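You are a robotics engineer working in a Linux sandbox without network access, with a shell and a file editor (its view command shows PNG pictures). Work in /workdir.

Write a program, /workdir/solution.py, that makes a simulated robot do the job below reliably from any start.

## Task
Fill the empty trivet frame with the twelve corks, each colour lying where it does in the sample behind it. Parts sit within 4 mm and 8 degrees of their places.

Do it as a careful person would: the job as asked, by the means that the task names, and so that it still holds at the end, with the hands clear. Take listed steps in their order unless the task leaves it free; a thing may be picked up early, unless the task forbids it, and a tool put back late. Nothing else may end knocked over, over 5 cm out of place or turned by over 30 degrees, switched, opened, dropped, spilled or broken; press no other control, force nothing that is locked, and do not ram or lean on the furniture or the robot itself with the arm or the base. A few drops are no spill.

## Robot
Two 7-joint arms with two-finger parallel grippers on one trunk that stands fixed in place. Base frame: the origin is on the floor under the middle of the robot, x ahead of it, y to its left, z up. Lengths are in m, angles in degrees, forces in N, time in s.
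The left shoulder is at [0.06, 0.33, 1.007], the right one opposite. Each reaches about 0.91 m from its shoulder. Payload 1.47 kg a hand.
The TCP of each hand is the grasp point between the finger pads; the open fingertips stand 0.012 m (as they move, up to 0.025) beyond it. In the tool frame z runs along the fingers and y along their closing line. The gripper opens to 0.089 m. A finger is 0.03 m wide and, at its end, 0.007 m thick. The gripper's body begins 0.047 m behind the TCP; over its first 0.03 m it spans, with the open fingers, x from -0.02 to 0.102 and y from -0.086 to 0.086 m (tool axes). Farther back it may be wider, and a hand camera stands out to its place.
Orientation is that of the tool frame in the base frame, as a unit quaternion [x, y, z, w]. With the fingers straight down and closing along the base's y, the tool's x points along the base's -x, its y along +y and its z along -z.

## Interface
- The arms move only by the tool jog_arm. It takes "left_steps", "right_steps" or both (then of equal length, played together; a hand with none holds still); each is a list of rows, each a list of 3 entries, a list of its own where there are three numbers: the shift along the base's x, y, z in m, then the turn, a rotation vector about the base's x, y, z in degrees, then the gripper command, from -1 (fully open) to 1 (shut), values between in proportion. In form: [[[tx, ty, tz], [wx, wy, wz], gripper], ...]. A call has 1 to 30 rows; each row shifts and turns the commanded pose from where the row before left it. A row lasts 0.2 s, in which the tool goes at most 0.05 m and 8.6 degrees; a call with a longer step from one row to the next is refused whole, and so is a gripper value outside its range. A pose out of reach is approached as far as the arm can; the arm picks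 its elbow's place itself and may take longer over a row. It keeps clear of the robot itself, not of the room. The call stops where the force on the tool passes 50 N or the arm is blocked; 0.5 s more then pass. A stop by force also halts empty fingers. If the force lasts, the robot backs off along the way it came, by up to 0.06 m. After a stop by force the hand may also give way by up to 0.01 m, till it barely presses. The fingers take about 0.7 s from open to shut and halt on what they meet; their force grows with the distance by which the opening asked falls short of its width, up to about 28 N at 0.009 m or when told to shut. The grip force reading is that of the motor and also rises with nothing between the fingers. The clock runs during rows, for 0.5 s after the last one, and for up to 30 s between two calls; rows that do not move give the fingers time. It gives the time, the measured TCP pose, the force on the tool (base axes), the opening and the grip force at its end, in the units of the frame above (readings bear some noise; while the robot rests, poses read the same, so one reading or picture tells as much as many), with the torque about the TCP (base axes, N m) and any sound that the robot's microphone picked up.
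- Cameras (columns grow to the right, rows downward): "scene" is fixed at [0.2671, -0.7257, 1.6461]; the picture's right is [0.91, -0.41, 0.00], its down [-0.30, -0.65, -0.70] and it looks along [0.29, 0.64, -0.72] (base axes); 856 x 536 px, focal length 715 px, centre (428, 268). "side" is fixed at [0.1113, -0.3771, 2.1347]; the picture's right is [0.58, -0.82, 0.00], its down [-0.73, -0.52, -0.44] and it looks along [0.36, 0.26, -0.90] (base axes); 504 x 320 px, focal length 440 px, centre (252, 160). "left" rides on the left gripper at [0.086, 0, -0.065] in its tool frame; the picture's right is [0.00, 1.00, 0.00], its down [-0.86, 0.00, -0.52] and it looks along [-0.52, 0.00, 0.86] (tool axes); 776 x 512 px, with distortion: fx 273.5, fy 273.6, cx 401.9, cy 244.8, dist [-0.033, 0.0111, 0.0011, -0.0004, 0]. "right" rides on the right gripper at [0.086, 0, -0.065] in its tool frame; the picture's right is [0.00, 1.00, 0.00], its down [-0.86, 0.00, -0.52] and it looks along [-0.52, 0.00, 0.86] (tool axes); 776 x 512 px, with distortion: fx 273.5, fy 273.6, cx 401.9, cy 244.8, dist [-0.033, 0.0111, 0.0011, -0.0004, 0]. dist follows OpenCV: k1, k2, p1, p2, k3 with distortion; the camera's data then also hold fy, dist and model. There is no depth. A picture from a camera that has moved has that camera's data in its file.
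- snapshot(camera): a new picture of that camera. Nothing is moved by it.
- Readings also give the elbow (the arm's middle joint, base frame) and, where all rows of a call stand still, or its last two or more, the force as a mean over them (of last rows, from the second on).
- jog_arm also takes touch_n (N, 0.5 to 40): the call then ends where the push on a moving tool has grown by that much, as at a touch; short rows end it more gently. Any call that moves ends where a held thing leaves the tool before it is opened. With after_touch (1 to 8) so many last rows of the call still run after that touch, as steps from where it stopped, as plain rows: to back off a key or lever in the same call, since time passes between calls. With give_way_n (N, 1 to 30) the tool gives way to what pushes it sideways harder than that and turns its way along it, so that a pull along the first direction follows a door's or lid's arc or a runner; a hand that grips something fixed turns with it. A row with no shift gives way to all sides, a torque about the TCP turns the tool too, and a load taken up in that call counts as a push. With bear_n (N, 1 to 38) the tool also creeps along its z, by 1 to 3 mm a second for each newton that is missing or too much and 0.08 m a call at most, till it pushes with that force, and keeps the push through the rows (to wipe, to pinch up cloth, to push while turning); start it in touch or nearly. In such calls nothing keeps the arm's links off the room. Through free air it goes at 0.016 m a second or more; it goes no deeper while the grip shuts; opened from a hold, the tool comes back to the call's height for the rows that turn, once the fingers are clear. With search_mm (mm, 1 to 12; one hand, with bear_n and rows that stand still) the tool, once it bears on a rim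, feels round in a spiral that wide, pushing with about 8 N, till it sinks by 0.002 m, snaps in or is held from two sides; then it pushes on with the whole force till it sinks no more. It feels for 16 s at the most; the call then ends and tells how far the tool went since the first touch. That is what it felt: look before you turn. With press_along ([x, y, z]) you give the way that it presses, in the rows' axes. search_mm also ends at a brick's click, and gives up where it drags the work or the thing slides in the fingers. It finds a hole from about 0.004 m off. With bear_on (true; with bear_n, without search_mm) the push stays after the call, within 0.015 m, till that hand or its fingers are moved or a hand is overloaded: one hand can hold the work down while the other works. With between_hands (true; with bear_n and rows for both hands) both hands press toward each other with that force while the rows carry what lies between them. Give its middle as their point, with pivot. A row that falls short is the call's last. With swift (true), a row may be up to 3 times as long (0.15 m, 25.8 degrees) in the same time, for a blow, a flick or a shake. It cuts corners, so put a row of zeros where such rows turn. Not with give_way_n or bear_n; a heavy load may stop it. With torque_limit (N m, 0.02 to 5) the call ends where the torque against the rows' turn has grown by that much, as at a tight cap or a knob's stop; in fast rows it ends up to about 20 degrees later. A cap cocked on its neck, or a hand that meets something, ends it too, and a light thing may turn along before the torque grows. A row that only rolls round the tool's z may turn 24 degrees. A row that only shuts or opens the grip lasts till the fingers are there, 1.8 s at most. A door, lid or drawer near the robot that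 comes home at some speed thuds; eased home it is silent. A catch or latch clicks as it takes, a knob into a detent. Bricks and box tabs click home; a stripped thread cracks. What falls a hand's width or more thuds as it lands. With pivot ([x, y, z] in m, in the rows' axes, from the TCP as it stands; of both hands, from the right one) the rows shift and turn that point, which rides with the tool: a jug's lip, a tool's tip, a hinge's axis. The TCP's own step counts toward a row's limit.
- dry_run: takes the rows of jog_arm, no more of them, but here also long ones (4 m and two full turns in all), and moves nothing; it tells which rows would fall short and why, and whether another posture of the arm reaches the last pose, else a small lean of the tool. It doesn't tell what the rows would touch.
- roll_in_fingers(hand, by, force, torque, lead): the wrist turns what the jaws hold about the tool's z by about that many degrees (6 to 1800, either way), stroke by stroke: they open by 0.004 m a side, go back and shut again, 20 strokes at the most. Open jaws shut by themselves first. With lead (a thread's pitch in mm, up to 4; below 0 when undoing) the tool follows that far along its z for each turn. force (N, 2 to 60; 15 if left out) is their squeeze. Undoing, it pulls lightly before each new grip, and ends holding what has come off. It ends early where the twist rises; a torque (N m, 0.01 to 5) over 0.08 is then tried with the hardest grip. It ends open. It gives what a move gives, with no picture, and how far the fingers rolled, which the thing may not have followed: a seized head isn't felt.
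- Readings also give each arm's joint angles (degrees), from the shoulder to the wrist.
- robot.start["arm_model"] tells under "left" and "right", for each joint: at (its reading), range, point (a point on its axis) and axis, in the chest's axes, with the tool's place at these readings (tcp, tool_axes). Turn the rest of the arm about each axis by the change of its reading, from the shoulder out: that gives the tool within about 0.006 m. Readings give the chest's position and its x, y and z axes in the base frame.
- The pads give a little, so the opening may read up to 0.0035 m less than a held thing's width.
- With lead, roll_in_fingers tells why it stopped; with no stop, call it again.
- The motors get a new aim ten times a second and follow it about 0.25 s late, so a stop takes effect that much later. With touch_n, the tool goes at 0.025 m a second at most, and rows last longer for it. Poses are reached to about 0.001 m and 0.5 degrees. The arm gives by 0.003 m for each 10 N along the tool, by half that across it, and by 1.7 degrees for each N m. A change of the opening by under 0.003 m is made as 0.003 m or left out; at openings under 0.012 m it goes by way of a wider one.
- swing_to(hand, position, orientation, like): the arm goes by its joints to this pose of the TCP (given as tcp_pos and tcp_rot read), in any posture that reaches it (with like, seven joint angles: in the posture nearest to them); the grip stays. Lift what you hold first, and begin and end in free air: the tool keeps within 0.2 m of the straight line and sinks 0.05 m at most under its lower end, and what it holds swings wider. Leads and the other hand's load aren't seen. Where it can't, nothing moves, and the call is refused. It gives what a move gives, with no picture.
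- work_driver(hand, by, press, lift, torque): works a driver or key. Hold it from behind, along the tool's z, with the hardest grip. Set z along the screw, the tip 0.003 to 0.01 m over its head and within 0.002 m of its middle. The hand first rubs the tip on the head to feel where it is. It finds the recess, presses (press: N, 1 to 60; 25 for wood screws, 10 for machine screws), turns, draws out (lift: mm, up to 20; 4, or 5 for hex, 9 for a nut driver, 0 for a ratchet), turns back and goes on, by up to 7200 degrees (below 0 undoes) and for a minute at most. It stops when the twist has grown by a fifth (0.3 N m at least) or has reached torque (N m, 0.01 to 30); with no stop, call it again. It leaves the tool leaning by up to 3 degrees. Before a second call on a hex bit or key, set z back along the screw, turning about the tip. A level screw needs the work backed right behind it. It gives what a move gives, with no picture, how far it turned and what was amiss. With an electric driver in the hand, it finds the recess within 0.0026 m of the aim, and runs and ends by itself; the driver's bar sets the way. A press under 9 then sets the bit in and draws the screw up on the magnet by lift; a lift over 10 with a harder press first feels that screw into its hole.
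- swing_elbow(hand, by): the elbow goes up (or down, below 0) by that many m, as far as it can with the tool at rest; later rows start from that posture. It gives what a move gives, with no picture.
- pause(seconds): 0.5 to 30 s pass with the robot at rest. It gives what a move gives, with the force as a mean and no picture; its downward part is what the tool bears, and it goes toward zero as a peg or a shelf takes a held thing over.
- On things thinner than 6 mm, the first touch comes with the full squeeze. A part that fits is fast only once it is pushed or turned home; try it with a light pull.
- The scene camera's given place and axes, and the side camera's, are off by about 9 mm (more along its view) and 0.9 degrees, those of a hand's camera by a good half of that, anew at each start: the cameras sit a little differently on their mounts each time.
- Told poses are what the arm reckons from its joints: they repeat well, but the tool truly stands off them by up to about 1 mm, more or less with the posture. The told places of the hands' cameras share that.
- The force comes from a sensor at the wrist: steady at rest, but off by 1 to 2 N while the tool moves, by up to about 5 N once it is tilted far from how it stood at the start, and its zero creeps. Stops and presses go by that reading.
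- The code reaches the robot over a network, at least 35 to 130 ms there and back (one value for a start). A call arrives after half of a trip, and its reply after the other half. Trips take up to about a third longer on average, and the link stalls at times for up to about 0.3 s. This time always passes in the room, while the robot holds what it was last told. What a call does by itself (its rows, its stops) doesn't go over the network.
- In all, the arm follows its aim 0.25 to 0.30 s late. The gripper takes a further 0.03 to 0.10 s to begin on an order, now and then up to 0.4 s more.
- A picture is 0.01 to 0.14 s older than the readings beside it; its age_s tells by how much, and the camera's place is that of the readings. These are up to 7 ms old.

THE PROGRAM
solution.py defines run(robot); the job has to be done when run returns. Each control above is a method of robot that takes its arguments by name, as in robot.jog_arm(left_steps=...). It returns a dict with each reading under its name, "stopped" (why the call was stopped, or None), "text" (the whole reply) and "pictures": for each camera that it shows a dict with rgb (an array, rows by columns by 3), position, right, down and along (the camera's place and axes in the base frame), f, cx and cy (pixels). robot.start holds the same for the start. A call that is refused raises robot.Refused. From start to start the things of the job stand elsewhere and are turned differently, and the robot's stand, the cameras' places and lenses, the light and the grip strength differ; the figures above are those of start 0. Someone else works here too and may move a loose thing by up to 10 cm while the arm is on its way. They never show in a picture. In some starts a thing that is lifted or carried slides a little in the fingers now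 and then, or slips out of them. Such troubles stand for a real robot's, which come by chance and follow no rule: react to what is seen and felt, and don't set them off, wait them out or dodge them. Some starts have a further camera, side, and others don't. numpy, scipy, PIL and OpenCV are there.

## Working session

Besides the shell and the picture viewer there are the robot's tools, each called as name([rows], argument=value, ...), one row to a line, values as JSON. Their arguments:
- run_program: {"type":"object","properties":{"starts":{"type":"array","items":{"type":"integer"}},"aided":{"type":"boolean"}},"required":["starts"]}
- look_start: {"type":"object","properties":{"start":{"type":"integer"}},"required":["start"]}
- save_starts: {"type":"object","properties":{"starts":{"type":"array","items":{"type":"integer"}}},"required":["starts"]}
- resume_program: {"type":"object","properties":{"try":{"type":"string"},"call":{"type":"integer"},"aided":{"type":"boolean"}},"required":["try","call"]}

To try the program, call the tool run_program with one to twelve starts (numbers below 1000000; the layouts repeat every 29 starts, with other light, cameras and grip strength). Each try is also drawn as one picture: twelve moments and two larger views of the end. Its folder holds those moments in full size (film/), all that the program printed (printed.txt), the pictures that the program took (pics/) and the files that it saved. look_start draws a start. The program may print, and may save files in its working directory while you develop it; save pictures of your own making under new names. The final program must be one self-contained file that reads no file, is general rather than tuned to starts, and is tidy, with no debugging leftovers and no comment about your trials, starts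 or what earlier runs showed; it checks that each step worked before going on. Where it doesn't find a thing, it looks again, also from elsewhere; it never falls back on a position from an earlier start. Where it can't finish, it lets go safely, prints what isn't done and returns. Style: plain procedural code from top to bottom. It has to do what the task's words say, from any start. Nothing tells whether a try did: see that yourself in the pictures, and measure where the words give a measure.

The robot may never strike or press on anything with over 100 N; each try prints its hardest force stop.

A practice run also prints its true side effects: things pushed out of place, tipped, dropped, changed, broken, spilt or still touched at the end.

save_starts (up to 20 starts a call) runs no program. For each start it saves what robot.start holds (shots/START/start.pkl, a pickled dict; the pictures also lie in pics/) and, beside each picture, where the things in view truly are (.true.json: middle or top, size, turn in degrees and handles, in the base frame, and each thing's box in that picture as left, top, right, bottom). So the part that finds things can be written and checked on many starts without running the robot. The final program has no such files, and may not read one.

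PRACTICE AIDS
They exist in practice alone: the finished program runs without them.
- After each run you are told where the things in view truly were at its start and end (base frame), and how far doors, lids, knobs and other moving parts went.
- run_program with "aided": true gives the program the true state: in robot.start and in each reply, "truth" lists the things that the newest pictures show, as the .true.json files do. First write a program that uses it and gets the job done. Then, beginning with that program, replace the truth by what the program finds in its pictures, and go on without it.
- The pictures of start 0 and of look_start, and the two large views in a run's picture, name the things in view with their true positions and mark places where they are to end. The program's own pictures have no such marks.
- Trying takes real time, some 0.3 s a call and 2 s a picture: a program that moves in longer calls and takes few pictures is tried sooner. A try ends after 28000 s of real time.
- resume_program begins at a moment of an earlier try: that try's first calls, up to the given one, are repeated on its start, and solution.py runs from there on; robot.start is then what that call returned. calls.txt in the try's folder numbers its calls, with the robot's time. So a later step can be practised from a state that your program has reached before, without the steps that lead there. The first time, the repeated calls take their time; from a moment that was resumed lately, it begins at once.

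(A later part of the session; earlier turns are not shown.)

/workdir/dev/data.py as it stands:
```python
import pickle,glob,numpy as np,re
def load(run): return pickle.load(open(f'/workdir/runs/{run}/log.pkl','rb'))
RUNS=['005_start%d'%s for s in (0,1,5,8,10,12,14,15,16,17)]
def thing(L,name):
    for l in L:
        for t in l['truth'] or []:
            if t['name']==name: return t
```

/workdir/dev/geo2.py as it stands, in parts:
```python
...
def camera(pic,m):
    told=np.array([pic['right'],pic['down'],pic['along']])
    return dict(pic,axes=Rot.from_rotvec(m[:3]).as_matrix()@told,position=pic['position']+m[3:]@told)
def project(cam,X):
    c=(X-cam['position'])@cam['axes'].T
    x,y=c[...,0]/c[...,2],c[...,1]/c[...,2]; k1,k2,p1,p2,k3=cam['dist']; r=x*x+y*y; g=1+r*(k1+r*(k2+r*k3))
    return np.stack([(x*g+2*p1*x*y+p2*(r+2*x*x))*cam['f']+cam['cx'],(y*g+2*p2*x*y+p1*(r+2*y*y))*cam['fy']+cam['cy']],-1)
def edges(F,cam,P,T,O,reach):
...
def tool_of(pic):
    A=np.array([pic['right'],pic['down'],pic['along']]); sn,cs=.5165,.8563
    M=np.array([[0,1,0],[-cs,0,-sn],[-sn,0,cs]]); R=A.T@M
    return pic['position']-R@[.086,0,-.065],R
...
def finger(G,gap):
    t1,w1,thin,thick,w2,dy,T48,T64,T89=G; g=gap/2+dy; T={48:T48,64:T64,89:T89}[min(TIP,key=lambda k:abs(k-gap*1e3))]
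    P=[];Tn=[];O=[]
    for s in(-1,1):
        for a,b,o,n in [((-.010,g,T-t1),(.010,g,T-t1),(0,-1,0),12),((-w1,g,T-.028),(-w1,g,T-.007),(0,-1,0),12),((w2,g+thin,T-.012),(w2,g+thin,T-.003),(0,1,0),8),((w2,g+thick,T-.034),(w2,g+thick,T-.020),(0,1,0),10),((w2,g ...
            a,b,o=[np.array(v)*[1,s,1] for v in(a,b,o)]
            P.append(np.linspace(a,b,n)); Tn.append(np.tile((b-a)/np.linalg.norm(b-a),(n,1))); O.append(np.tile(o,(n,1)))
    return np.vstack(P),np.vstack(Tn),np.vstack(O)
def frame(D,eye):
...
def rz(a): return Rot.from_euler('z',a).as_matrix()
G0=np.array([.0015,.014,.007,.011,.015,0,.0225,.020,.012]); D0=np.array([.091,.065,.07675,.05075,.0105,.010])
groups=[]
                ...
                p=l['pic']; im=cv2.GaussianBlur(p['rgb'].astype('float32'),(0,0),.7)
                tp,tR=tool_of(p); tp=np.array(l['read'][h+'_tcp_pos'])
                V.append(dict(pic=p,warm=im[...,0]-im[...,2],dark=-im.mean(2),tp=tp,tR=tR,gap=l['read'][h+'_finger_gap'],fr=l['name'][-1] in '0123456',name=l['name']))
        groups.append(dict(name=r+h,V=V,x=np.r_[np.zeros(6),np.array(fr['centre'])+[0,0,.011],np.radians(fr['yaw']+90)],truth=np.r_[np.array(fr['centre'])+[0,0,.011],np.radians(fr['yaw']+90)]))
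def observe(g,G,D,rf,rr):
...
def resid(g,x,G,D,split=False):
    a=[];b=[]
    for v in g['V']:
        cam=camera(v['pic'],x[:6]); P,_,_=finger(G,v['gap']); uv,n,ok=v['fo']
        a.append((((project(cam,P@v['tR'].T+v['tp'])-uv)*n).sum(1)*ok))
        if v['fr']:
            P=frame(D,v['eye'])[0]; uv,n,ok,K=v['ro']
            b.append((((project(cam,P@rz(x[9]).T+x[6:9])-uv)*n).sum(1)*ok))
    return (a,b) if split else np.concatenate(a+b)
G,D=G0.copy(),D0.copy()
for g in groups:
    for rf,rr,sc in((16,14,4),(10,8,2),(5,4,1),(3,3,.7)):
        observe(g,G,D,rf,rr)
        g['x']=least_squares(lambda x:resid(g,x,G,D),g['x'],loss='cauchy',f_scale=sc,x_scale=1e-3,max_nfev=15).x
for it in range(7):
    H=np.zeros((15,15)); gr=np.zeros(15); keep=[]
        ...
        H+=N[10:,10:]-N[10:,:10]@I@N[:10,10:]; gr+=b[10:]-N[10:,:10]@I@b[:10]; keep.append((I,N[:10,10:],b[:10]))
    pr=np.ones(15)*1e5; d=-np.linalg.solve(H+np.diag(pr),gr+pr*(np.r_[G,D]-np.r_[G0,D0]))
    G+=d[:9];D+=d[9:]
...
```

```bash
cd /workdir; cat >> dev/geo2.py <<'E'
pickle.dump((groups,G,D),open('/tmp/groups.pkl','wb'))
for gap in(48,64,89):
  for h in('left','right'):
    A=[]
    for g in groups:
        if not g['name'].endswith(h): continue
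        a,b=resid(g,g['x'],G,D,True)
        for v,r in zip(g['V'],a):
            if abs(v['gap']*1e3-gap)<3: A.append(np.where(r==0,np.nan,r))
    A=np.array(A); m=np.nanmedian(A,0); sd=np.nanmedian(abs(A-m),0)
    for s in(0,46):
        print(gap,h,s,[ (np.round(m[s+a],1).item(),np.round(m[s+b-1],1).item(),np.round(sd[s+a:s+b].mean(),2).item()) for a,b in((0,12),(12,24),(24,32),(32,42),(42,46))])
E
sed -i 's/for it in range(7)/for it in range(1)/' dev/geo2.py; python3 dev/geo2.py | tail -12
```

```text
48 left 0 [(0.3, 1.9, 0.65), (0.4, 0.3, 0.89), (-0.7, -0.4, 1.11), (0.1, 0.1, 0.83), (-0.5, -0.8, 1.04)]
48 left 46 [(-0.3, -0.2, 0.43), (-0.1, 0.1, 0.37), (0.2, 0.2, 0.52), (-0.1, -0.3, 0.78), (-0.2, 0.2, 0.84)]
48 right 0 [(-0.1, -0.2, 0.38), (0.2, 0.2, 0.44), (-0.6, -0.4, 0.44), (0.1, 0.3, 0.32), (0.3, 0.3, 0.18)]
48 right 46 [(-0.2, -0.3, 0.36), (0.1, 0.1, 0.36), (-0.3, -0.2, 0.5), (0.1, 0.5, 0.83), (0.2, 0.1, 0.17)]
64 left 0 [(-0.2, -0.1, 0.68), (-0.6, -0.4, 0.92), (0.3, 0.1, 0.98), (1.5, 1.4, 0.82), (0.4, 0.4, 0.94)]
64 left 46 [(0.3, -0.2, 0.79), (0.6, 0.3, 0.61), (-1.4, -1.2, 0.7), (0.6, 1.0, 0.79), (0.2, 0.0, 0.93)]
64 right 0 [(0.0, -0.1, 0.39), (0.0, -0.1, 0.34), (-1.0, -0.8, 0.27), (1.8, 1.8, 0.41), (0.1, 0.1, 0.41)]
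64 right 46 [(0.0, -0.4, 0.33), (-0.0, -0.0, 0.26), (-1.1, -0.9, 0.59), (1.5, 1.5, 0.5), (0.2, 0.3, 0.36)]
89 left 0 [(0.1, 0.1, 0.69), (-0.2, -0.0, 0.84), (-1.2, -1.1, 0.88), (2.2, 2.4, 0.2), (0.7, 0.5, 0.8)]
89 left 46 [(-0.2, -0.2, 0.68), (0.1, -0.1, 0.66), (-1.4, -1.3, 0.67), (0.7, 1.2, 0.92), (0.5, 0.4, 0.65)]
89 right 0 [(-0.3, -0.3, 0.34), (0.4, 0.3, 0.32), (-2.3, -2.0, 0.37), (2.5, 2.6, 0.06), (0.4, 0.4, 0.55)]
89 right 46 [(0.1, -0.3, 0.34), (0.0, 0.2, 0.53), (-2.1, -1.8, 0.69), (2.4, 2.5, 0.2), (0.7, 0.6, 0.62)]
```

```bash
cd /workdir; cat > /tmp/t.py <<'E'
import pickle,numpy as np
from scipy.spatial.transform import Rotation as Rot
np.set_printoptions(precision=4,suppress=True,linewidth=200)
for s in range(20):
    d=pickle.load(open(f'shots/{s}/start.pkl','rb'))
    o=[]
    for h in('left','right'):
        p=d['pictures'][h]; R=Rot.from_quat(d[h+'_tcp_rot']).as_matrix()
        o+=[(p['position']-d[h+'_tcp_pos'])@R,p['along']@R,p['f'],p['cx'],p['rgb'].shape[:2]]
    print(s,*o)
E
python3 /tmp/t.py | awk 'NR%2==1'; cat > /tmp/t2.py <<'E'
exec(open('dev/geo2.py').read().split('groups=[]')[0])
groups,G,D=pickle.load(open('/tmp/groups.pkl','rb'))
o=[]
for g in groups[0:12:2]:
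    v=g['V'][-2]; cam=camera(v['pic'],g['x'][:6]); P,_,_=finger(G,v['gap']); uv=project(cam,P@v['tR'].T+v['tp'])
    im=cv2.resize(v['pic']['rgb'][270:420,200:600,::-1],None,fx=2,fy=2,interpolation=cv2.INTER_CUBIC)
    for u in uv: cv2.circle(im,(int((u[0]-200+.5)*2),int((u[1]-270+.5)*2)),1,(0,255,0),-1)
    o.append(im)
cv2.imwrite('dev/a.png',np.vstack([np.hstack(o[i:i+2]) for i in(0,2,4)]))
E
python3 /tmp/t2.py
```

```text
0 [ 0.0858  0.0001 -0.0639] [-0.516  -0.0022  0.8566] 273.5 401.9 (512, 776) [ 0.086   0.     -0.0644] [-0.5161 -0.0018  0.8565] 273.5 401.9 (512, 776)
2 [ 0.0869 -0.0005 -0.0636] [-0.5172 -0.002   0.8558] 273.5 401.9 (512, 776) [ 0.0865 -0.0001 -0.0644] [-0.5187 -0.0014  0.855 ] 273.5 401.9 (512, 776)
4 [ 0.0862  0.0009 -0.0639] [-0.5171 -0.0006  0.8559] 273.5 401.9 (512, 776) [ 0.0863  0.0005 -0.0644] [-0.5162 -0.0009  0.8564] 273.5 401.9 (512, 776)
6 [ 0.0859 -0.0008 -0.0637] [-0.517  -0.0033  0.856 ] 273.5 401.9 (512, 776) [ 0.086  0.    -0.064] [-0.5174 -0.0021  0.8558] 273.5 401.9 (512, 776)
8 [ 0.0857  0.0006 -0.0639] [-0.5156  0.0027  0.8568] 273.5 401.9 (512, 776) [ 0.0864  0.0006 -0.0642] [-0.5167  0.0018  0.8562] 273.5 401.9 (512, 776)
10 [ 0.0859  0.0004 -0.0638] [-0.516   0.0006  0.8566] 273.5 401.9 (512, 776) [ 0.0863  0.0002 -0.0645] [-0.5156  0.0005  0.8568] 273.5 401.9 (512, 776)
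12 [ 0.0873  0.0003 -0.064 ] [-0.5183  0.0005  0.8552] 273.5 401.9 (512, 776) [ 0.0864 -0.0002 -0.0645] [-0.5167  0.0001  0.8561] 273.5 401.9 (512, 776)
14 [ 0.0899 -0.0001 -0.0622] [-0.5163  0.0021  0.8564] 273.5 401.9 (512, 776) [ 0.0863 -0.0004 -0.0643] [-0.5169  0.002   0.856 ] 273.5 401.9 (512, 776)
16 [ 0.0856 -0.0007 -0.0638] [-0.5173 -0.0007  0.8558] 273.5 401.9 (512, 776) [ 0.0862  0.     -0.0645] [-0.5162 -0.002   0.8565] 273.5 401.9 (512, 776)
18 [ 0.0858  0.0007 -0.0636] [-0.5182  0.0002  0.8553] 273.5 401.9 (512, 776) [ 0.0863  0.0003 -0.0639] [-0.517   0.0001  0.856 ] 273.5 401.9 (512, 776)
```

View /workdir/dev/a.png

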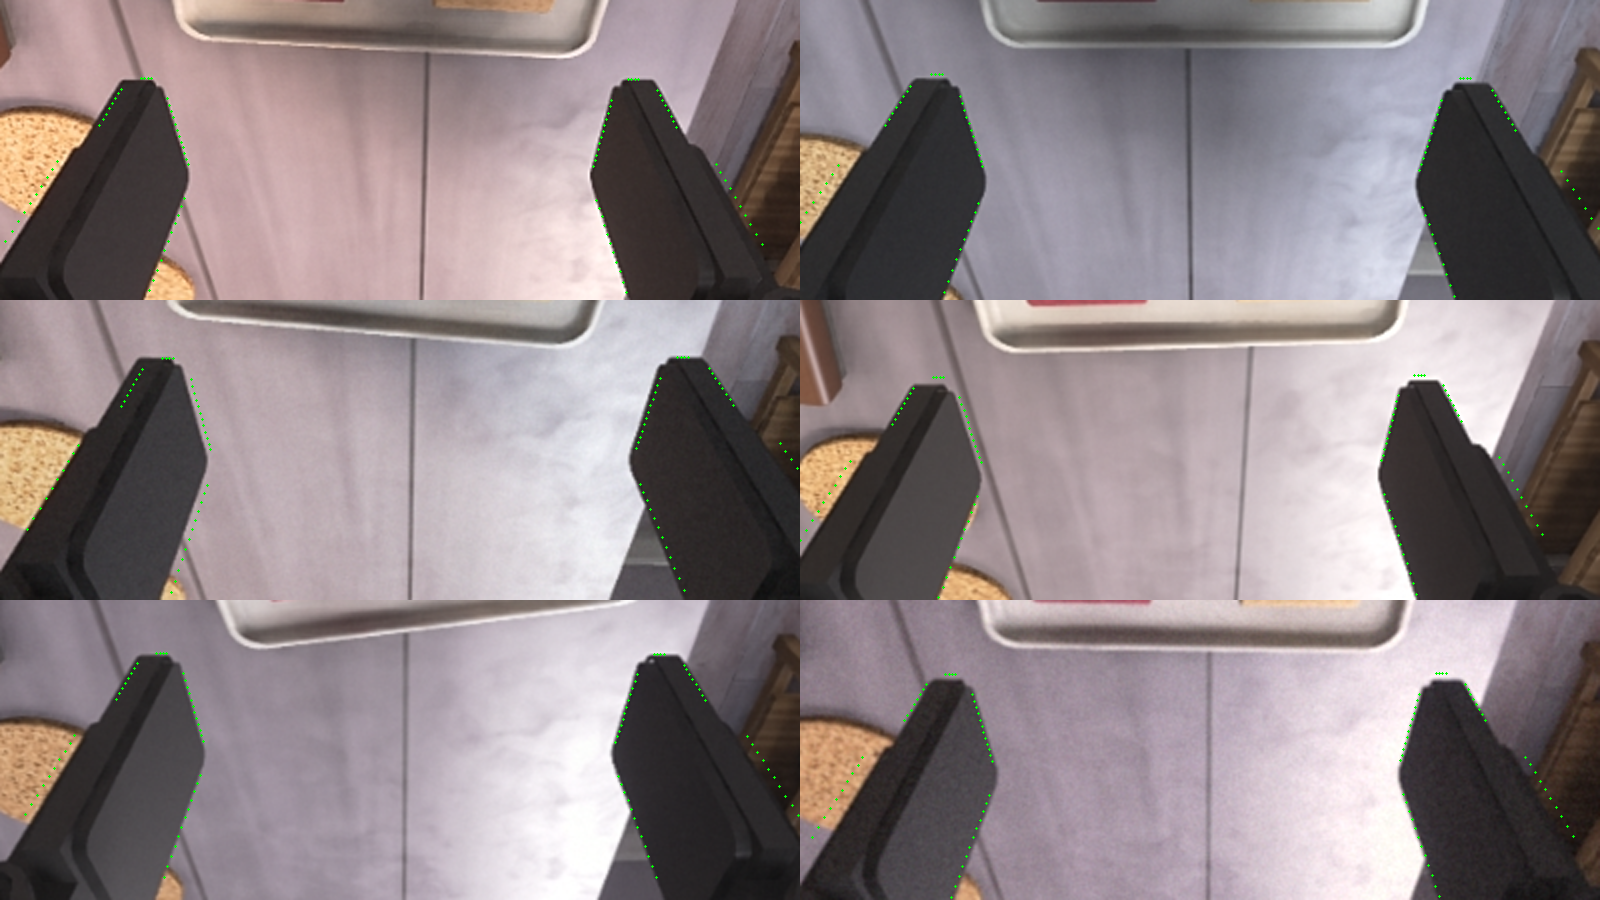

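```bash
cd /workdir; cat > /tmp/t.py <<'E'
import sys; sys.path.insert(0,'dev')
from data import *
from scipy.spatial.transform import Rotation as Rot
np.set_printoptions(precision=1,suppress=True,linewidth=200)
for r in ['005_start8','005_start14']:
    for l in load(r)[:13]:
        h=l['name'].split('_')[0]; p=l['pic']; d=l['read']; R=Rot.from_quat(d[h+'_tcp_rot']).as_matrix()
        print(r,l['name'],(p['position']-d[h+'_tcp_pos'])@R*1e3,p['along']@R*1e3,p['right']@R*1e3,p['age_s'])
E
python3 /tmp/t.py; python3 -c "
import pickle
from scipy.spatial.transform import Rotation as Rot
for s in range(20):
    d=pickle.load(open(f'shots/{s}/start.pkl','rb'))
    print(s,[(((d['pictures'][h]['position']-d[h+'_tcp_pos'])@Rot.from_quat(d[h+'_tcp_rot']).as_matrix())*1e3).round(1).tolist() for h in('left','right')],[round(d[h+'_joint angles'][6]) for h in('left','right')])
"
```

```text
005_start8 left_over [ 85.9   0.4 -63.5] [-516.6    0.9  856.2] [   1.2 1000.    -0.3] 0.053
005_start8 left_0 [ 85.6   0.4 -64.1] [-516.9    2.5  856.1] [   2.  1000.    -1.8] 0.028
005_start8 left_1 [ 85.6   0.5 -63.9] [-515.8    1.7  856.8] [   0.3 1000.    -1.9] 0.047
005_start8 left_2 [ 85.5  -0.2 -64.2] [-517.     3.3  855.9] [   2.3 1000.1   -2.5] 0.046
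005_start8 left_3 [ 85.9  -0.5 -63.6] [-518.     1.4  855.4] [   0.5 1000.    -1.2] 0.021
005_start8 left_4 [ 85.8  -0.7 -63.5] [-519.2    1.5  854.6] [   3.1 1000.     0.1] 0.04
005_start8 left_5 [ 86.3  -0.3 -63.7] [-518.2   -0.9  855.2] [   1.6 1000.     2. ] 0.025
005_start8 left_6 [ 86.7  -0.8 -63.4] [-518.3   -1.   855.2] [   1.3 1000.     1.9] 0.02
005_start8 left_tray [ 85.8  -0.8 -63.9] [-519.8    0.5  854.4] [   1.2 1000.     0.2] 0.028
005_start8 left_cork [ 85.7  -0.4 -63.4] [-519.7    2.1  854.4] [   0.8 1000.    -2. ] 0.048
005_start8 right_over [ 86.3   0.3 -64.5] [-516.5    2.1  856.3] [   1. 1000.   -2.] 0.033
005_start8 right_0 [ 86.4   0.3 -64.4] [-516.2    2.4  856.5] [  -0.1 1000.    -2.8] 0.042
005_start8 right_1 [ 86.2   0.3 -64. ] [-516.5    1.8  856.2] [  -0. 1000.   -2.] 0.028
005_start14 left_over [ 90.2  -0.3 -62. ] [-516.1    1.7  856.4] [   0.4 1000.    -1.8] 0.041
005_start14 left_0 [ 89.9  -0.4 -62.2] [-516.4    2.1  856.4] [   0.2 1000.    -2.3] 0.042
005_start14 left_1 [ 90.3  -0.1 -62.2] [-516.9    1.2  856.1] [  -0.2 1000.    -1.4] 0.038
005_start14 left_2 [ 90.1  -0.3 -62.1] [-516.5    0.7  856.3] [  -0.1 1000.    -0.8] 0.032
005_start14 left_3 [ 90.2  -0.3 -61.8] [-518.2    0.8  855.3] [   0. 1000.   -1.] 0.023
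005_start14 left_4 [ 90.1  -0.3 -62. ] [-516.6    0.8  856.3] [  -0.1 1000.    -0.8] 0.023
005_start14 left_5 [ 90.1  -0.3 -62. ] [-516.5    0.8  856.3] [   0.  1000.    -0.8] 0.042
005_start14 left_6 [ 87.7   0.4 -62.5] [-516.8   -2.   856.1] [  -0.6 1000.     2.1] 0.026
005_start14 left_tray [ 89.    0.7 -62.1] [-519.     1.1  854.8] [   2.2 1000.     0.1] 0.039
005_start14 left_cork [ 88.9   0.8 -62. ] [-517.3    0.9  855.8] [   1.4 1000.    -0.2] 0.038
005_start14 right_over [ 86.5  -0.4 -63.8] [-516.4    1.6  856.3] [  -0.1 1000.    -1.9] 0.025
005_start14 right_0 [ 86.4  -0.2 -64.2] [-516.3    2.7  856.4] [  -0.3 1000.    -3.4] 0.033
005_start14 right_1 [ 86.3  -0.4 -64.2] [-517.9    1.9  855.5] [   0.5 1000.    -2. ] 0.043
0 [[85.8, 0.1, -63.9], [86.0, 0.0, -64.4]] [-153, 135]
1 [[85.7, 0.7, -63.5], [86.3, 0.6, -64.3]] [-149, -156]
2 [[86.9, -0.5, -63.6], [86.5, -0.1, -64.4]] [133, 136]
3 [[85.8, -0.9, -63.4], [86.2, -0.1, -64.0]] [-150, -147]
4 [[86.2, 0.9, -63.9], [86.3, 0.5, -64.4]] [-152, -139]
5 [[85.1, -0.4, -63.4], [86.0, 0.5, -64.3]] [146, -135]
6 [[85.9, -0.8, -63.7], [86.0, 0.0, -64.0]] [-146, -141]
7 [[87.2, 1.0, -63.8], [86.7, 0.2, -64.1]] [-143, -139]
8 [[85.7, 0.6, -63.9], [86.4, 0.6, -64.2]] [-146, 139]
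9 [[87.5, -0.5, -63.5], [86.2, -0.2, -64.3]] [-153, -139]
10 [[85.9, 0.4, -63.8], [86.3, 0.2, -64.5]] [-156, -150]
11 [[86.4, -0.7, -63.7], [86.4, -0.2, -64.4]] [-156, 138]
12 [[87.3, 0.3, -64.0], [86.4, -0.2, -64.5]] [139, -140]
13 [[87.1, 0.1, -63.4], [86.6, -0.0, -64.2]] [-139, -141]
14 [[89.9, -0.1, -62.2], [86.3, -0.4, -64.3]] [137, 136]
15 [[85.8, 1.0, -63.8], [86.3, 0.0, -64.0]] [-141, -139]
16 [[85.6, -0.7, -63.8], [86.2, 0.0, -64.5]] [-153, 143]
17 [[87.2, 0.2, -63.5], [86.5, 0.1, -63.9]] [-143, -139]
18 [[85.8, 0.7, -63.6], [86.3, 0.3, -63.9]] [-150, -140]
19 [[85.2, 0.6, -63.8], [86.2, 0.4, -64.2]] [-149, -136]
```

```bash
cd /workdir; cat > /tmp/t3.py <<'E'
exec(open('dev/geo2.py').read().split('groups=[]')[0])
groups,G,D=pickle.load(open('/tmp/groups.pkl','rb'))
exec(open('dev/geo2.py').read().split("truth=np.r_[np.array(fr['centre'])+[0,0,.011],np.radians(fr['yaw']+90)]))")[1].split('G,D=G0')[0])
for g in groups:
    L={l['name']:l for l in load(g['name'].replace('left','').replace('right',''))}; h='left' if g['name'].endswith('left') else 'right'
    # finger pixel constancy: dark centroid of inner edges for gap 48 views
    obs=[]
    for v in g['V']:
        if not v['fr']: continue
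        x=g['x'].copy()
        for rr in (5,3,3):
            cam=camera(v['pic'],x[:6]); R=rz(x[9]); eye=(cam['position']-x[6:9])@R; P,T,O,K=frame(D,eye)
            uv,n,b=edges(v['warm'],cam,P@R.T+x[6:9],T@R.T,O@R.T,rr)
            ok=(b>12)&(uv>4).all(1)&(uv<[772,380]).all(1)&~((uv[:,1]>280)&(abs(abs(uv[:,0]-400)-v['gap']*1350-20)<50))
            f=lambda m:(((project(camera(v['pic'],m),P@R.T+x[6:9])-uv)*n).sum(1)*ok)
            s=least_squares(f,x[:6],loss='cauchy',f_scale=.7,x_scale=1e-3); x[:6]=s.x
        d=L[v['name']]['read']; obs.append((v,P,uv,n,ok,np.array(d[h+'_tcp_pos']),Rot.from_quat(d[h+'_tcp_rot']).as_matrix(),np.median(abs(s.fun[ok]))))
    out=[]
    for mode in(0,1):
        def f(x):
            r=[]
            for v,P,uv,n,ok,tp,tR,_ in obs:
                pic=v['pic']
                if mode:
                    A=np.array([[0,1,0],[-.8563,0,-.5165],[-.5165,0,.8563]])@tR.T; pic=dict(pic,position=tp+tR@[.086,0,-.065],right=A[0],down=A[1],along=A[2])
                r.append(((project(camera(pic,x[:6]),P@rz(x[9]).T+x[6:9])-uv)*n).sum(1)[ok])
            return np.concatenate(r)
        s=least_squares(f,g['x'],loss='cauchy',f_scale=1,x_scale=1e-3); out.append(np.median(abs(s.fun)))
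    print(g['name'],'per-view floor %.2f  told cam %.2f  tcp-based %.2f'%(np.mean([o[-1] for o in obs]),*out))
E
python3 /tmp/t3.py; cat > /tmp/t4.py <<'E'
import sys; sys.path.insert(0,'dev')
from data import *
import cv2
for r in['005_start14','005_start8']:
  for l in load(r)[:10]:
    g=l['pic']['rgb'].astype(float).mean(2); o=[]
    for row in(375,385):
        p=g[row]; d=np.convolve(p,[1,0,-1],'same'); a=300+np.argmax(d[300:400]); b=400+np.argmin(d[400:520]); sp=lambda k:k+.5*(d[k-1]-d[k+1])/(d[k-1]-2*d[k]+d[k+1]); o+=[round(sp(a),1),round(sp(b),1)]
    if abs(l['read']['left_finger_gap']-.048)<.002: print(r,l['name'],l['read']['left_finger_gap'],*o)
E
python3 /tmp/t4.py
```

```text
005_start0left per-view floor 0.16  told cam 0.22  tcp-based 0.25
005_start0right per-view floor 0.13  told cam 0.21  tcp-based 0.24
005_start1left per-view floor 0.17  told cam 0.27  tcp-based 0.25
005_start1right per-view floor 0.19  told cam 0.26  tcp-based 0.25
005_start5left per-view floor 0.12  told cam 0.13  tcp-based 0.16
005_start5right per-view floor 0.18  told cam 0.24  tcp-based 0.23
005_start8left per-view floor 0.18  told cam 0.25  tcp-based 0.23
005_start8right per-view floor nan  told cam 0.15  tcp-based 0.17
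005_start10left per-view floor 0.17  told cam 0.23  tcp-based 0.23
005_start10right per-view floor 0.18  told cam 0.29  tcp-based 0.21
005_start12left per-view floor 0.13  told cam 0.15  tcp-based 0.14
005_start12right per-view floor 0.17  told cam 0.19  tcp-based 0.22
005_start14left per-view floor 0.10  told cam 0.12  tcp-based 0.15
005_start14right per-view floor 0.12  told cam 0.15  tcp-based 0.16
005_start15left per-view floor 0.23  told cam 0.31  tcp-based 0.31
005_start15right per-view floor 0.20  told cam 0.22  tcp-based 0.22
005_start16left per-view floor 0.16  told cam 0.23  tcp-based 0.23
005_start16right per-view floor 0.14  told cam 0.17  tcp-based 0.16
005_start17left per-view floor 0.27  told cam 0.32  tcp-based 0.37
005_start17right per-view floor 0.18  told cam 0.21  tcp-based 0.23
005_start14 left_1 0.0476 327.7 463.2 325.4 465.5
005_start14 left_3 0.0476 327.6 463.2 325.9 465.4
005_start14 left_4 0.0476 327.6 463.2 325.9 465.4
005_start14 left_6 0.0481 326.9 463.1 324.2 465.2
005_start8 left_1 0.048 338.1 445.5 330.3 447.6
005_start8 left_3 0.048 386.6 425.6 330.0 425.1
005_start8 left_4 0.048 359.3 446.0 359.7 447.7
005_start8 left_6 0.0484 332.1 446.3 329.7 448.0
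numpy/_core/fromnumeric.py:3860: RuntimeWarning: Mean of empty slice.
  return _methods._mean(a, axis=axis, dtype=dtype,
numpy/_core/_methods.py:144: RuntimeWarning: invalid value encountered in scalar divide
  ret = ret.dtype.type(ret / rcount)
```

```bash
cd /workdir; python3 - <<'E'
s=open('dev/geo2.py').read()
s=s.split("pickle.dump((groups,G,D)")[0]
s=s.replace("tp,tR=tool_of(p); tp=np.array(l['read'][h+'_tcp_pos'])","""tp=np.array(l['read'][h+'_tcp_pos']); tR=Rot.from_quat(l['read'][h+'_tcp_rot']).as_matrix()
                A=np.array([[0,1,0],[-.8563,0,-.5165],[-.5165,0,.8563]])@tR.T; p=dict(p,position=tp+tR@[.086,0,-.065],right=A[0],down=A[1],along=A[2])""")
s=s.replace("G0=np.array([.0015,.014,.007,.011,.015,0,.0225,.020,.012]); D0=np.array([.091,.065,.07675,.05075,.0105,.010])","G0=np.array([.002,.0145,.006,.008,.016,0,.0232,.0205,.0125]); D0=np.array([.09075,.0648,.07665,.05065,.0105,.0101])")
s=s.replace("""    for rf,rr,sc in((16,14,4),(10,8,2),(5,4,1),(3,3,.7)):
        observe(g,G,D,rf,rr)""","""    for rf,rr,sc in((1,22,6),(1,14,4),(1,8,2),(8,4,2),(5,4,1),(3,3,.7)):
        observe(g,G,D,rf,rr)
        if rf==1:
            for v in g['V']: v['fo']=(v['fo'][0],v['fo'][1],v['fo'][2]&False)""")
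s=s.replace("for it in range(1)","for it in range(8)").replace("pr=np.ones(15)*1e5","pr=np.ones(15)*1e5")
s+='''pickle.dump((groups,G,D),open('/tmp/groups.pkl','wb'))
for gap in(48,64,89):
    A=[]
    for g in groups:
        a,b=resid(g,g['x'],G,D,True)
        for v,r in zip(g['V'],a):
            if abs(v['gap']*1e3-gap)<3: A.append(np.where(r==0,np.nan,r))
    A=np.array(A); m=np.nanmedian(A,0); sd=np.nanmedian(abs(A-m),0)
    for s in(0,46):
        print(gap,s,[ (np.round(m[s+a],1).item(),np.round(m[s+b-1],1).item(),np.round(sd[s+a:s+b].mean(),2).item()) for a,b in((0,12),(12,24),(24,32),(32,42),(42,46))])
'''
open('dev/geo2.py','w').write(s)
E
python3 dev/geo2.py | tail -29
```

```text
5 [ 2.38 14.89  8.71 10.59 12.7   0.24 24.   21.01 12.94] [90.7  64.82 76.65 50.61 10.62 10.14]
6 [ 2.7  14.98  8.98 10.95 12.19  0.27 24.48 21.46 13.32] [90.7  64.83 76.65 50.62 10.62 10.14]
7 [ 3.32 15.03  9.34 11.4  11.54  0.29 25.19 22.16 13.97] [90.71 64.83 76.66 50.62 10.62 10.14]
005_start0left rot deg [-0.54  0.05  0.01] mm [ 3.41 -2.2  -4.86] frame-truth [-0.43  0.26  0.33] 0.33 med res 0.24 0.24
005_start0right rot deg [ 0.48 -0.14  0.07] mm [ 2.06 -0.75  9.9 ] frame-truth [ 0.33 -0.12  0.34] 0.23 med res 0.30 0.31
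005_start1left rot deg [-0.21 -0.04  0.37] mm [ 0.39 -1.3   2.88] frame-truth [0.22 0.86 0.72] 0.24 med res 0.29 0.25
005_start1right rot deg [ 0.18 -0.29  0.65] mm [ 1.12 -0.63 -2.54] frame-truth [-0.28  0.19  0.69] 0.33 med res 0.28 0.21
005_start5left rot deg [-0.11  1.41 -2.57] mm [  7.73 -14.09  58.49] frame-truth [ 10.75  -4.04 -58.1 ] -2.94 med res 1.63 0.20
005_start5right rot deg [ 0.16 -0.19 -0.9 ] mm [-0.24  0.47 -4.11] frame-truth [-0.46  0.78  0.97] -0.01 med res 0.34 0.23
005_start8left rot deg [-0.17 -0.58 -0.37] mm [ 4.58 -3.8  -5.93] frame-truth [-0.26  0.33  0.75] -0.01 med res 0.26 0.25
005_start8right rot deg [ 1.63  2.86 -4.03] mm [  23.18   44.02 -129.14] frame-truth [-32.41  -5.85 140.35] -5.08 med res 0.85 0.16
005_start10left rot deg [ 0.43 -0.33  0.06] mm [-1.61  1.05 -3.04] frame-truth [ 0.23 -0.1   0.74] -0.01 med res 0.29 0.23
005_start10right rot deg [ 0.49 -0.04 -0.3 ] mm [ 0.72 -1.3   8.28] frame-truth [0.15 0.04 0.62] 0.00 med res 0.38 0.22
005_start12left rot deg [-0.16 -0.73  1.25] mm [ -3.4   24.75 -89.42] frame-truth [-19.44   1.32  88.03] 0.95 med res 1.29 0.15
005_start12right rot deg [ 0.36 -0.11  0.2 ] mm [-4.11  0.92  8.79] frame-truth [-0.31 -0.17  0.41] -0.49 med res 0.31 0.23
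005_start14left rot deg [-0.36  0.25 -0.08] mm [ 2.82  6.17 13.34] frame-truth [0.13 1.3  0.86] 0.38 med res 0.28 0.15
005_start14right rot deg [ 0.76 -1.5   2.63] mm [  -8.98   68.58 -199.36] frame-truth [-49.12   4.55 215.83] 3.29 med res 1.24 0.16
005_start15left rot deg [ 0.09 -0.34  0.03] mm [-4.91  2.85 -1.51] frame-truth [0.28 0.29 0.66] -0.45 med res 0.36 0.29
005_start15right rot deg [ 0.42 -0.17 -0.57] mm [-0.88 -2.79 -5.62] frame-truth [ 0.15 -0.17  0.61] -0.50 med res 0.26 0.21
005_start16left rot deg [ 0.4  -0.73 -0.14] mm [-5.03 -0.92  4.7 ] frame-truth [0.34 0.16 0.56] -0.42 med res 0.25 0.24
005_start16right rot deg [ 0.05 -0.11  0.39] mm [ 2.46 -3.01  1.66] frame-truth [ 0.34 -0.26  0.96] -0.38 med res 0.34 0.17
005_start17left rot deg [ 0.03  0.12 -0.04] mm [  3.52  -0.43 -10.35] frame-truth [0.05 0.66 0.36] -0.38 med res 0.25 0.38
005_start17right rot deg [ 0.37 -0.16 -0.74] mm [ 5.23 -4.21 -5.95] frame-truth [-0.4   0.29  0.55] -0.60 med res 0.28 0.22
48 0 [(0.2, 0.2, 0.18), (-0.1, -0.0, 0.14), (1.3, 1.3, 0.48), (-1.7, -1.4, 0.33), (-0.1, -0.2, 0.3)]
48 46 [(0.0, 0.2, 0.14), (-0.1, -0.1, 0.16), (1.5, 1.3, 0.58), (-1.8, -1.4, 0.42), (-0.1, -0.2, 0.29)]
64 0 [(0.1, 0.0, 0.13), (-0.1, -0.1, 0.13), (0.4, 0.3, 0.17), (-0.4, -0.4, 0.37), (0.0, -0.1, 0.14)]
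64 46 [(0.0, -0.1, 0.14), (-0.1, -0.1, 0.13), (0.4, 0.5, 0.62), (-0.9, -0.4, 0.4), (0.0, -0.1, 0.16)]
89 0 [(-0.0, -0.1, 0.18), (0.1, 0.1, 0.12), (-1.5, -1.4, 0.3), (0.9, 1.1, 0.36), (0.4, 0.1, 0.25)]
89 46 [(0.1, -0.1, 0.13), (0.1, 0.1, 0.13), (-1.4, -1.4, 0.73), (0.7, 0.8, 0.5), (0.4, 0.1, 0.21)]
```

```bash
cd /workdir; python3 - <<'E'
s=open('dev/geo2.py').read()
s=s.replace("((w2,g+thick,T-.034),(w2,g+thick,T-.020),(0,1,0),10),","").replace("((w2,g+.0032,T),(w2,g+.0052,T),(0,0,1),4)","((thick,g+.0027,T),(thick,g+.0047,T),(0,0,1),4)")
s=s.replace("G0=np.array([.002,.0145,.006,.008,.016,","G0=np.array([.002,.0145,.006,.015,.016,")
s=s.replace("return (a,b) if split else np.concatenate(a+b)","return (a,b) if split else np.concatenate(a+b+[x[:3]/.01,x[3:6]/.005])")
s=s.replace("groups.append(","if r+h not in('005_start5left','005_start8right','005_start12left','005_start14right'): groups.append(")
s=s.replace("for s in(0,46)","for s in(0,36)").replace("(32,42),(42,46)","(32,36)").replace("range(8)","range(10)")
open('dev/geo2.py','w').write(s)
E
python3 dev/geo2.py | tail -25
```

```text
7 [-0.29 14.78  6.81 15.03 15.98  0.18 21.09 18.2  10.23] [90.66 64.8  76.64 50.61 10.76 10.21]
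8 [-0.29 14.78  6.81 15.03 15.98  0.18 21.09 18.2  10.22] [90.66 64.8  76.64 50.61 10.76 10.21]
9 [-0.29 14.78  6.81 15.02 15.98  0.18 21.09 18.2  10.23] [90.66 64.8  76.64 50.61 10.76 10.21]
005_start0left rot deg [-0.53  0.04  0.02] mm [ 3.36 -2.21 -4.84] frame-truth [-0.43  0.25  0.39] 0.34 med res 0.14 0.24
005_start0right rot deg [ 0.47 -0.16  0.09] mm [ 2.   -0.7   9.86] frame-truth [ 0.32 -0.11  0.44] 0.26 med res 0.14 0.31
005_start1left rot deg [-0.24 -0.06  0.37] mm [ 0.34 -1.17  2.92] frame-truth [0.23 0.86 0.77] 0.24 med res 0.14 0.25
005_start1right rot deg [ 0.15 -0.29  0.65] mm [ 1.14 -0.5  -2.46] frame-truth [-0.27  0.19  0.69] 0.33 med res 0.12 0.22
005_start5right rot deg [ 0.14 -0.19 -0.91] mm [-0.23  0.54 -4.  ] frame-truth [-0.44  0.78  0.95] -0.02 med res 0.13 0.23
005_start8left rot deg [-0.17 -0.58 -0.35] mm [ 4.54 -3.78 -5.95] frame-truth [-0.27  0.32  0.87] 0.01 med res 0.10 0.25
005_start10left rot deg [ 0.42 -0.32  0.06] mm [-1.57  1.09 -2.96] frame-truth [ 0.23 -0.09  0.74] -0.02 med res 0.12 0.23
005_start10right rot deg [ 0.46 -0.05 -0.3 ] mm [ 0.69 -1.15  8.3 ] frame-truth [0.15 0.04 0.7 ] 0.01 med res 0.19 0.21
005_start12right rot deg [ 0.34 -0.1   0.19] mm [-4.05  1.01  8.81] frame-truth [-0.3  -0.17  0.45] -0.49 med res 0.13 0.23
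005_start14left rot deg [-0.34  0.24 -0.06] mm [ 2.76  6.06 13.39] frame-truth [0.15 1.32 0.89] 0.41 med res 0.13 0.15
005_start15left rot deg [ 0.1  -0.33  0.03] mm [-4.87  2.79 -1.43] frame-truth [0.27 0.28 0.65] -0.45 med res 0.16 0.29
005_start15right rot deg [ 0.4  -0.17 -0.57] mm [-0.86 -2.68 -5.58] frame-truth [ 0.15 -0.18  0.65] -0.49 med res 0.10 0.21
005_start16left rot deg [ 0.36 -0.72 -0.14] mm [-4.98 -0.75  4.74] frame-truth [0.34 0.16 0.61] -0.42 med res 0.11 0.24
005_start16right rot deg [ 0.03 -0.11  0.38] mm [ 2.46 -2.9   1.62] frame-truth [ 0.34 -0.29  1.05] -0.41 med res 0.23 0.16
005_start17left rot deg [ 0.07  0.12 -0.04] mm [  3.54  -0.61 -10.36] frame-truth [0.02 0.63 0.45] -0.39 med res 0.20 0.38
005_start17right rot deg [ 0.36 -0.17 -0.7 ] mm [ 5.19 -4.12 -5.96] frame-truth [-0.42  0.3   0.65] -0.56 med res 0.15 0.23
48 0 [(0.1, 0.1, 0.17), (-0.0, 0.0, 0.14), (-0.1, 0.0, 0.12), (-0.0, -0.0, 0.13)]
48 36 [(-0.0, 0.0, 0.12), (0.0, 0.0, 0.14), (-0.1, -0.0, 0.17), (-0.0, -0.1, 0.16)]
64 0 [(0.1, -0.0, 0.11), (-0.1, -0.0, 0.11), (0.1, 0.1, 0.11), (0.1, 0.0, 0.08)]
64 36 [(0.0, -0.2, 0.14), (-0.0, -0.1, 0.13), (0.1, 0.2, 0.14), (0.0, 0.1, 0.1)]
89 0 [(0.0, -0.1, 0.17), (0.0, 0.1, 0.12), (-0.0, 0.0, 0.12), (-0.0, -0.0, 0.12)]
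89 36 [(0.1, 0.0, 0.14), (-0.0, 0.1, 0.14), (-0.1, 0.0, 0.11), (0.0, -0.0, 0.1)]
```

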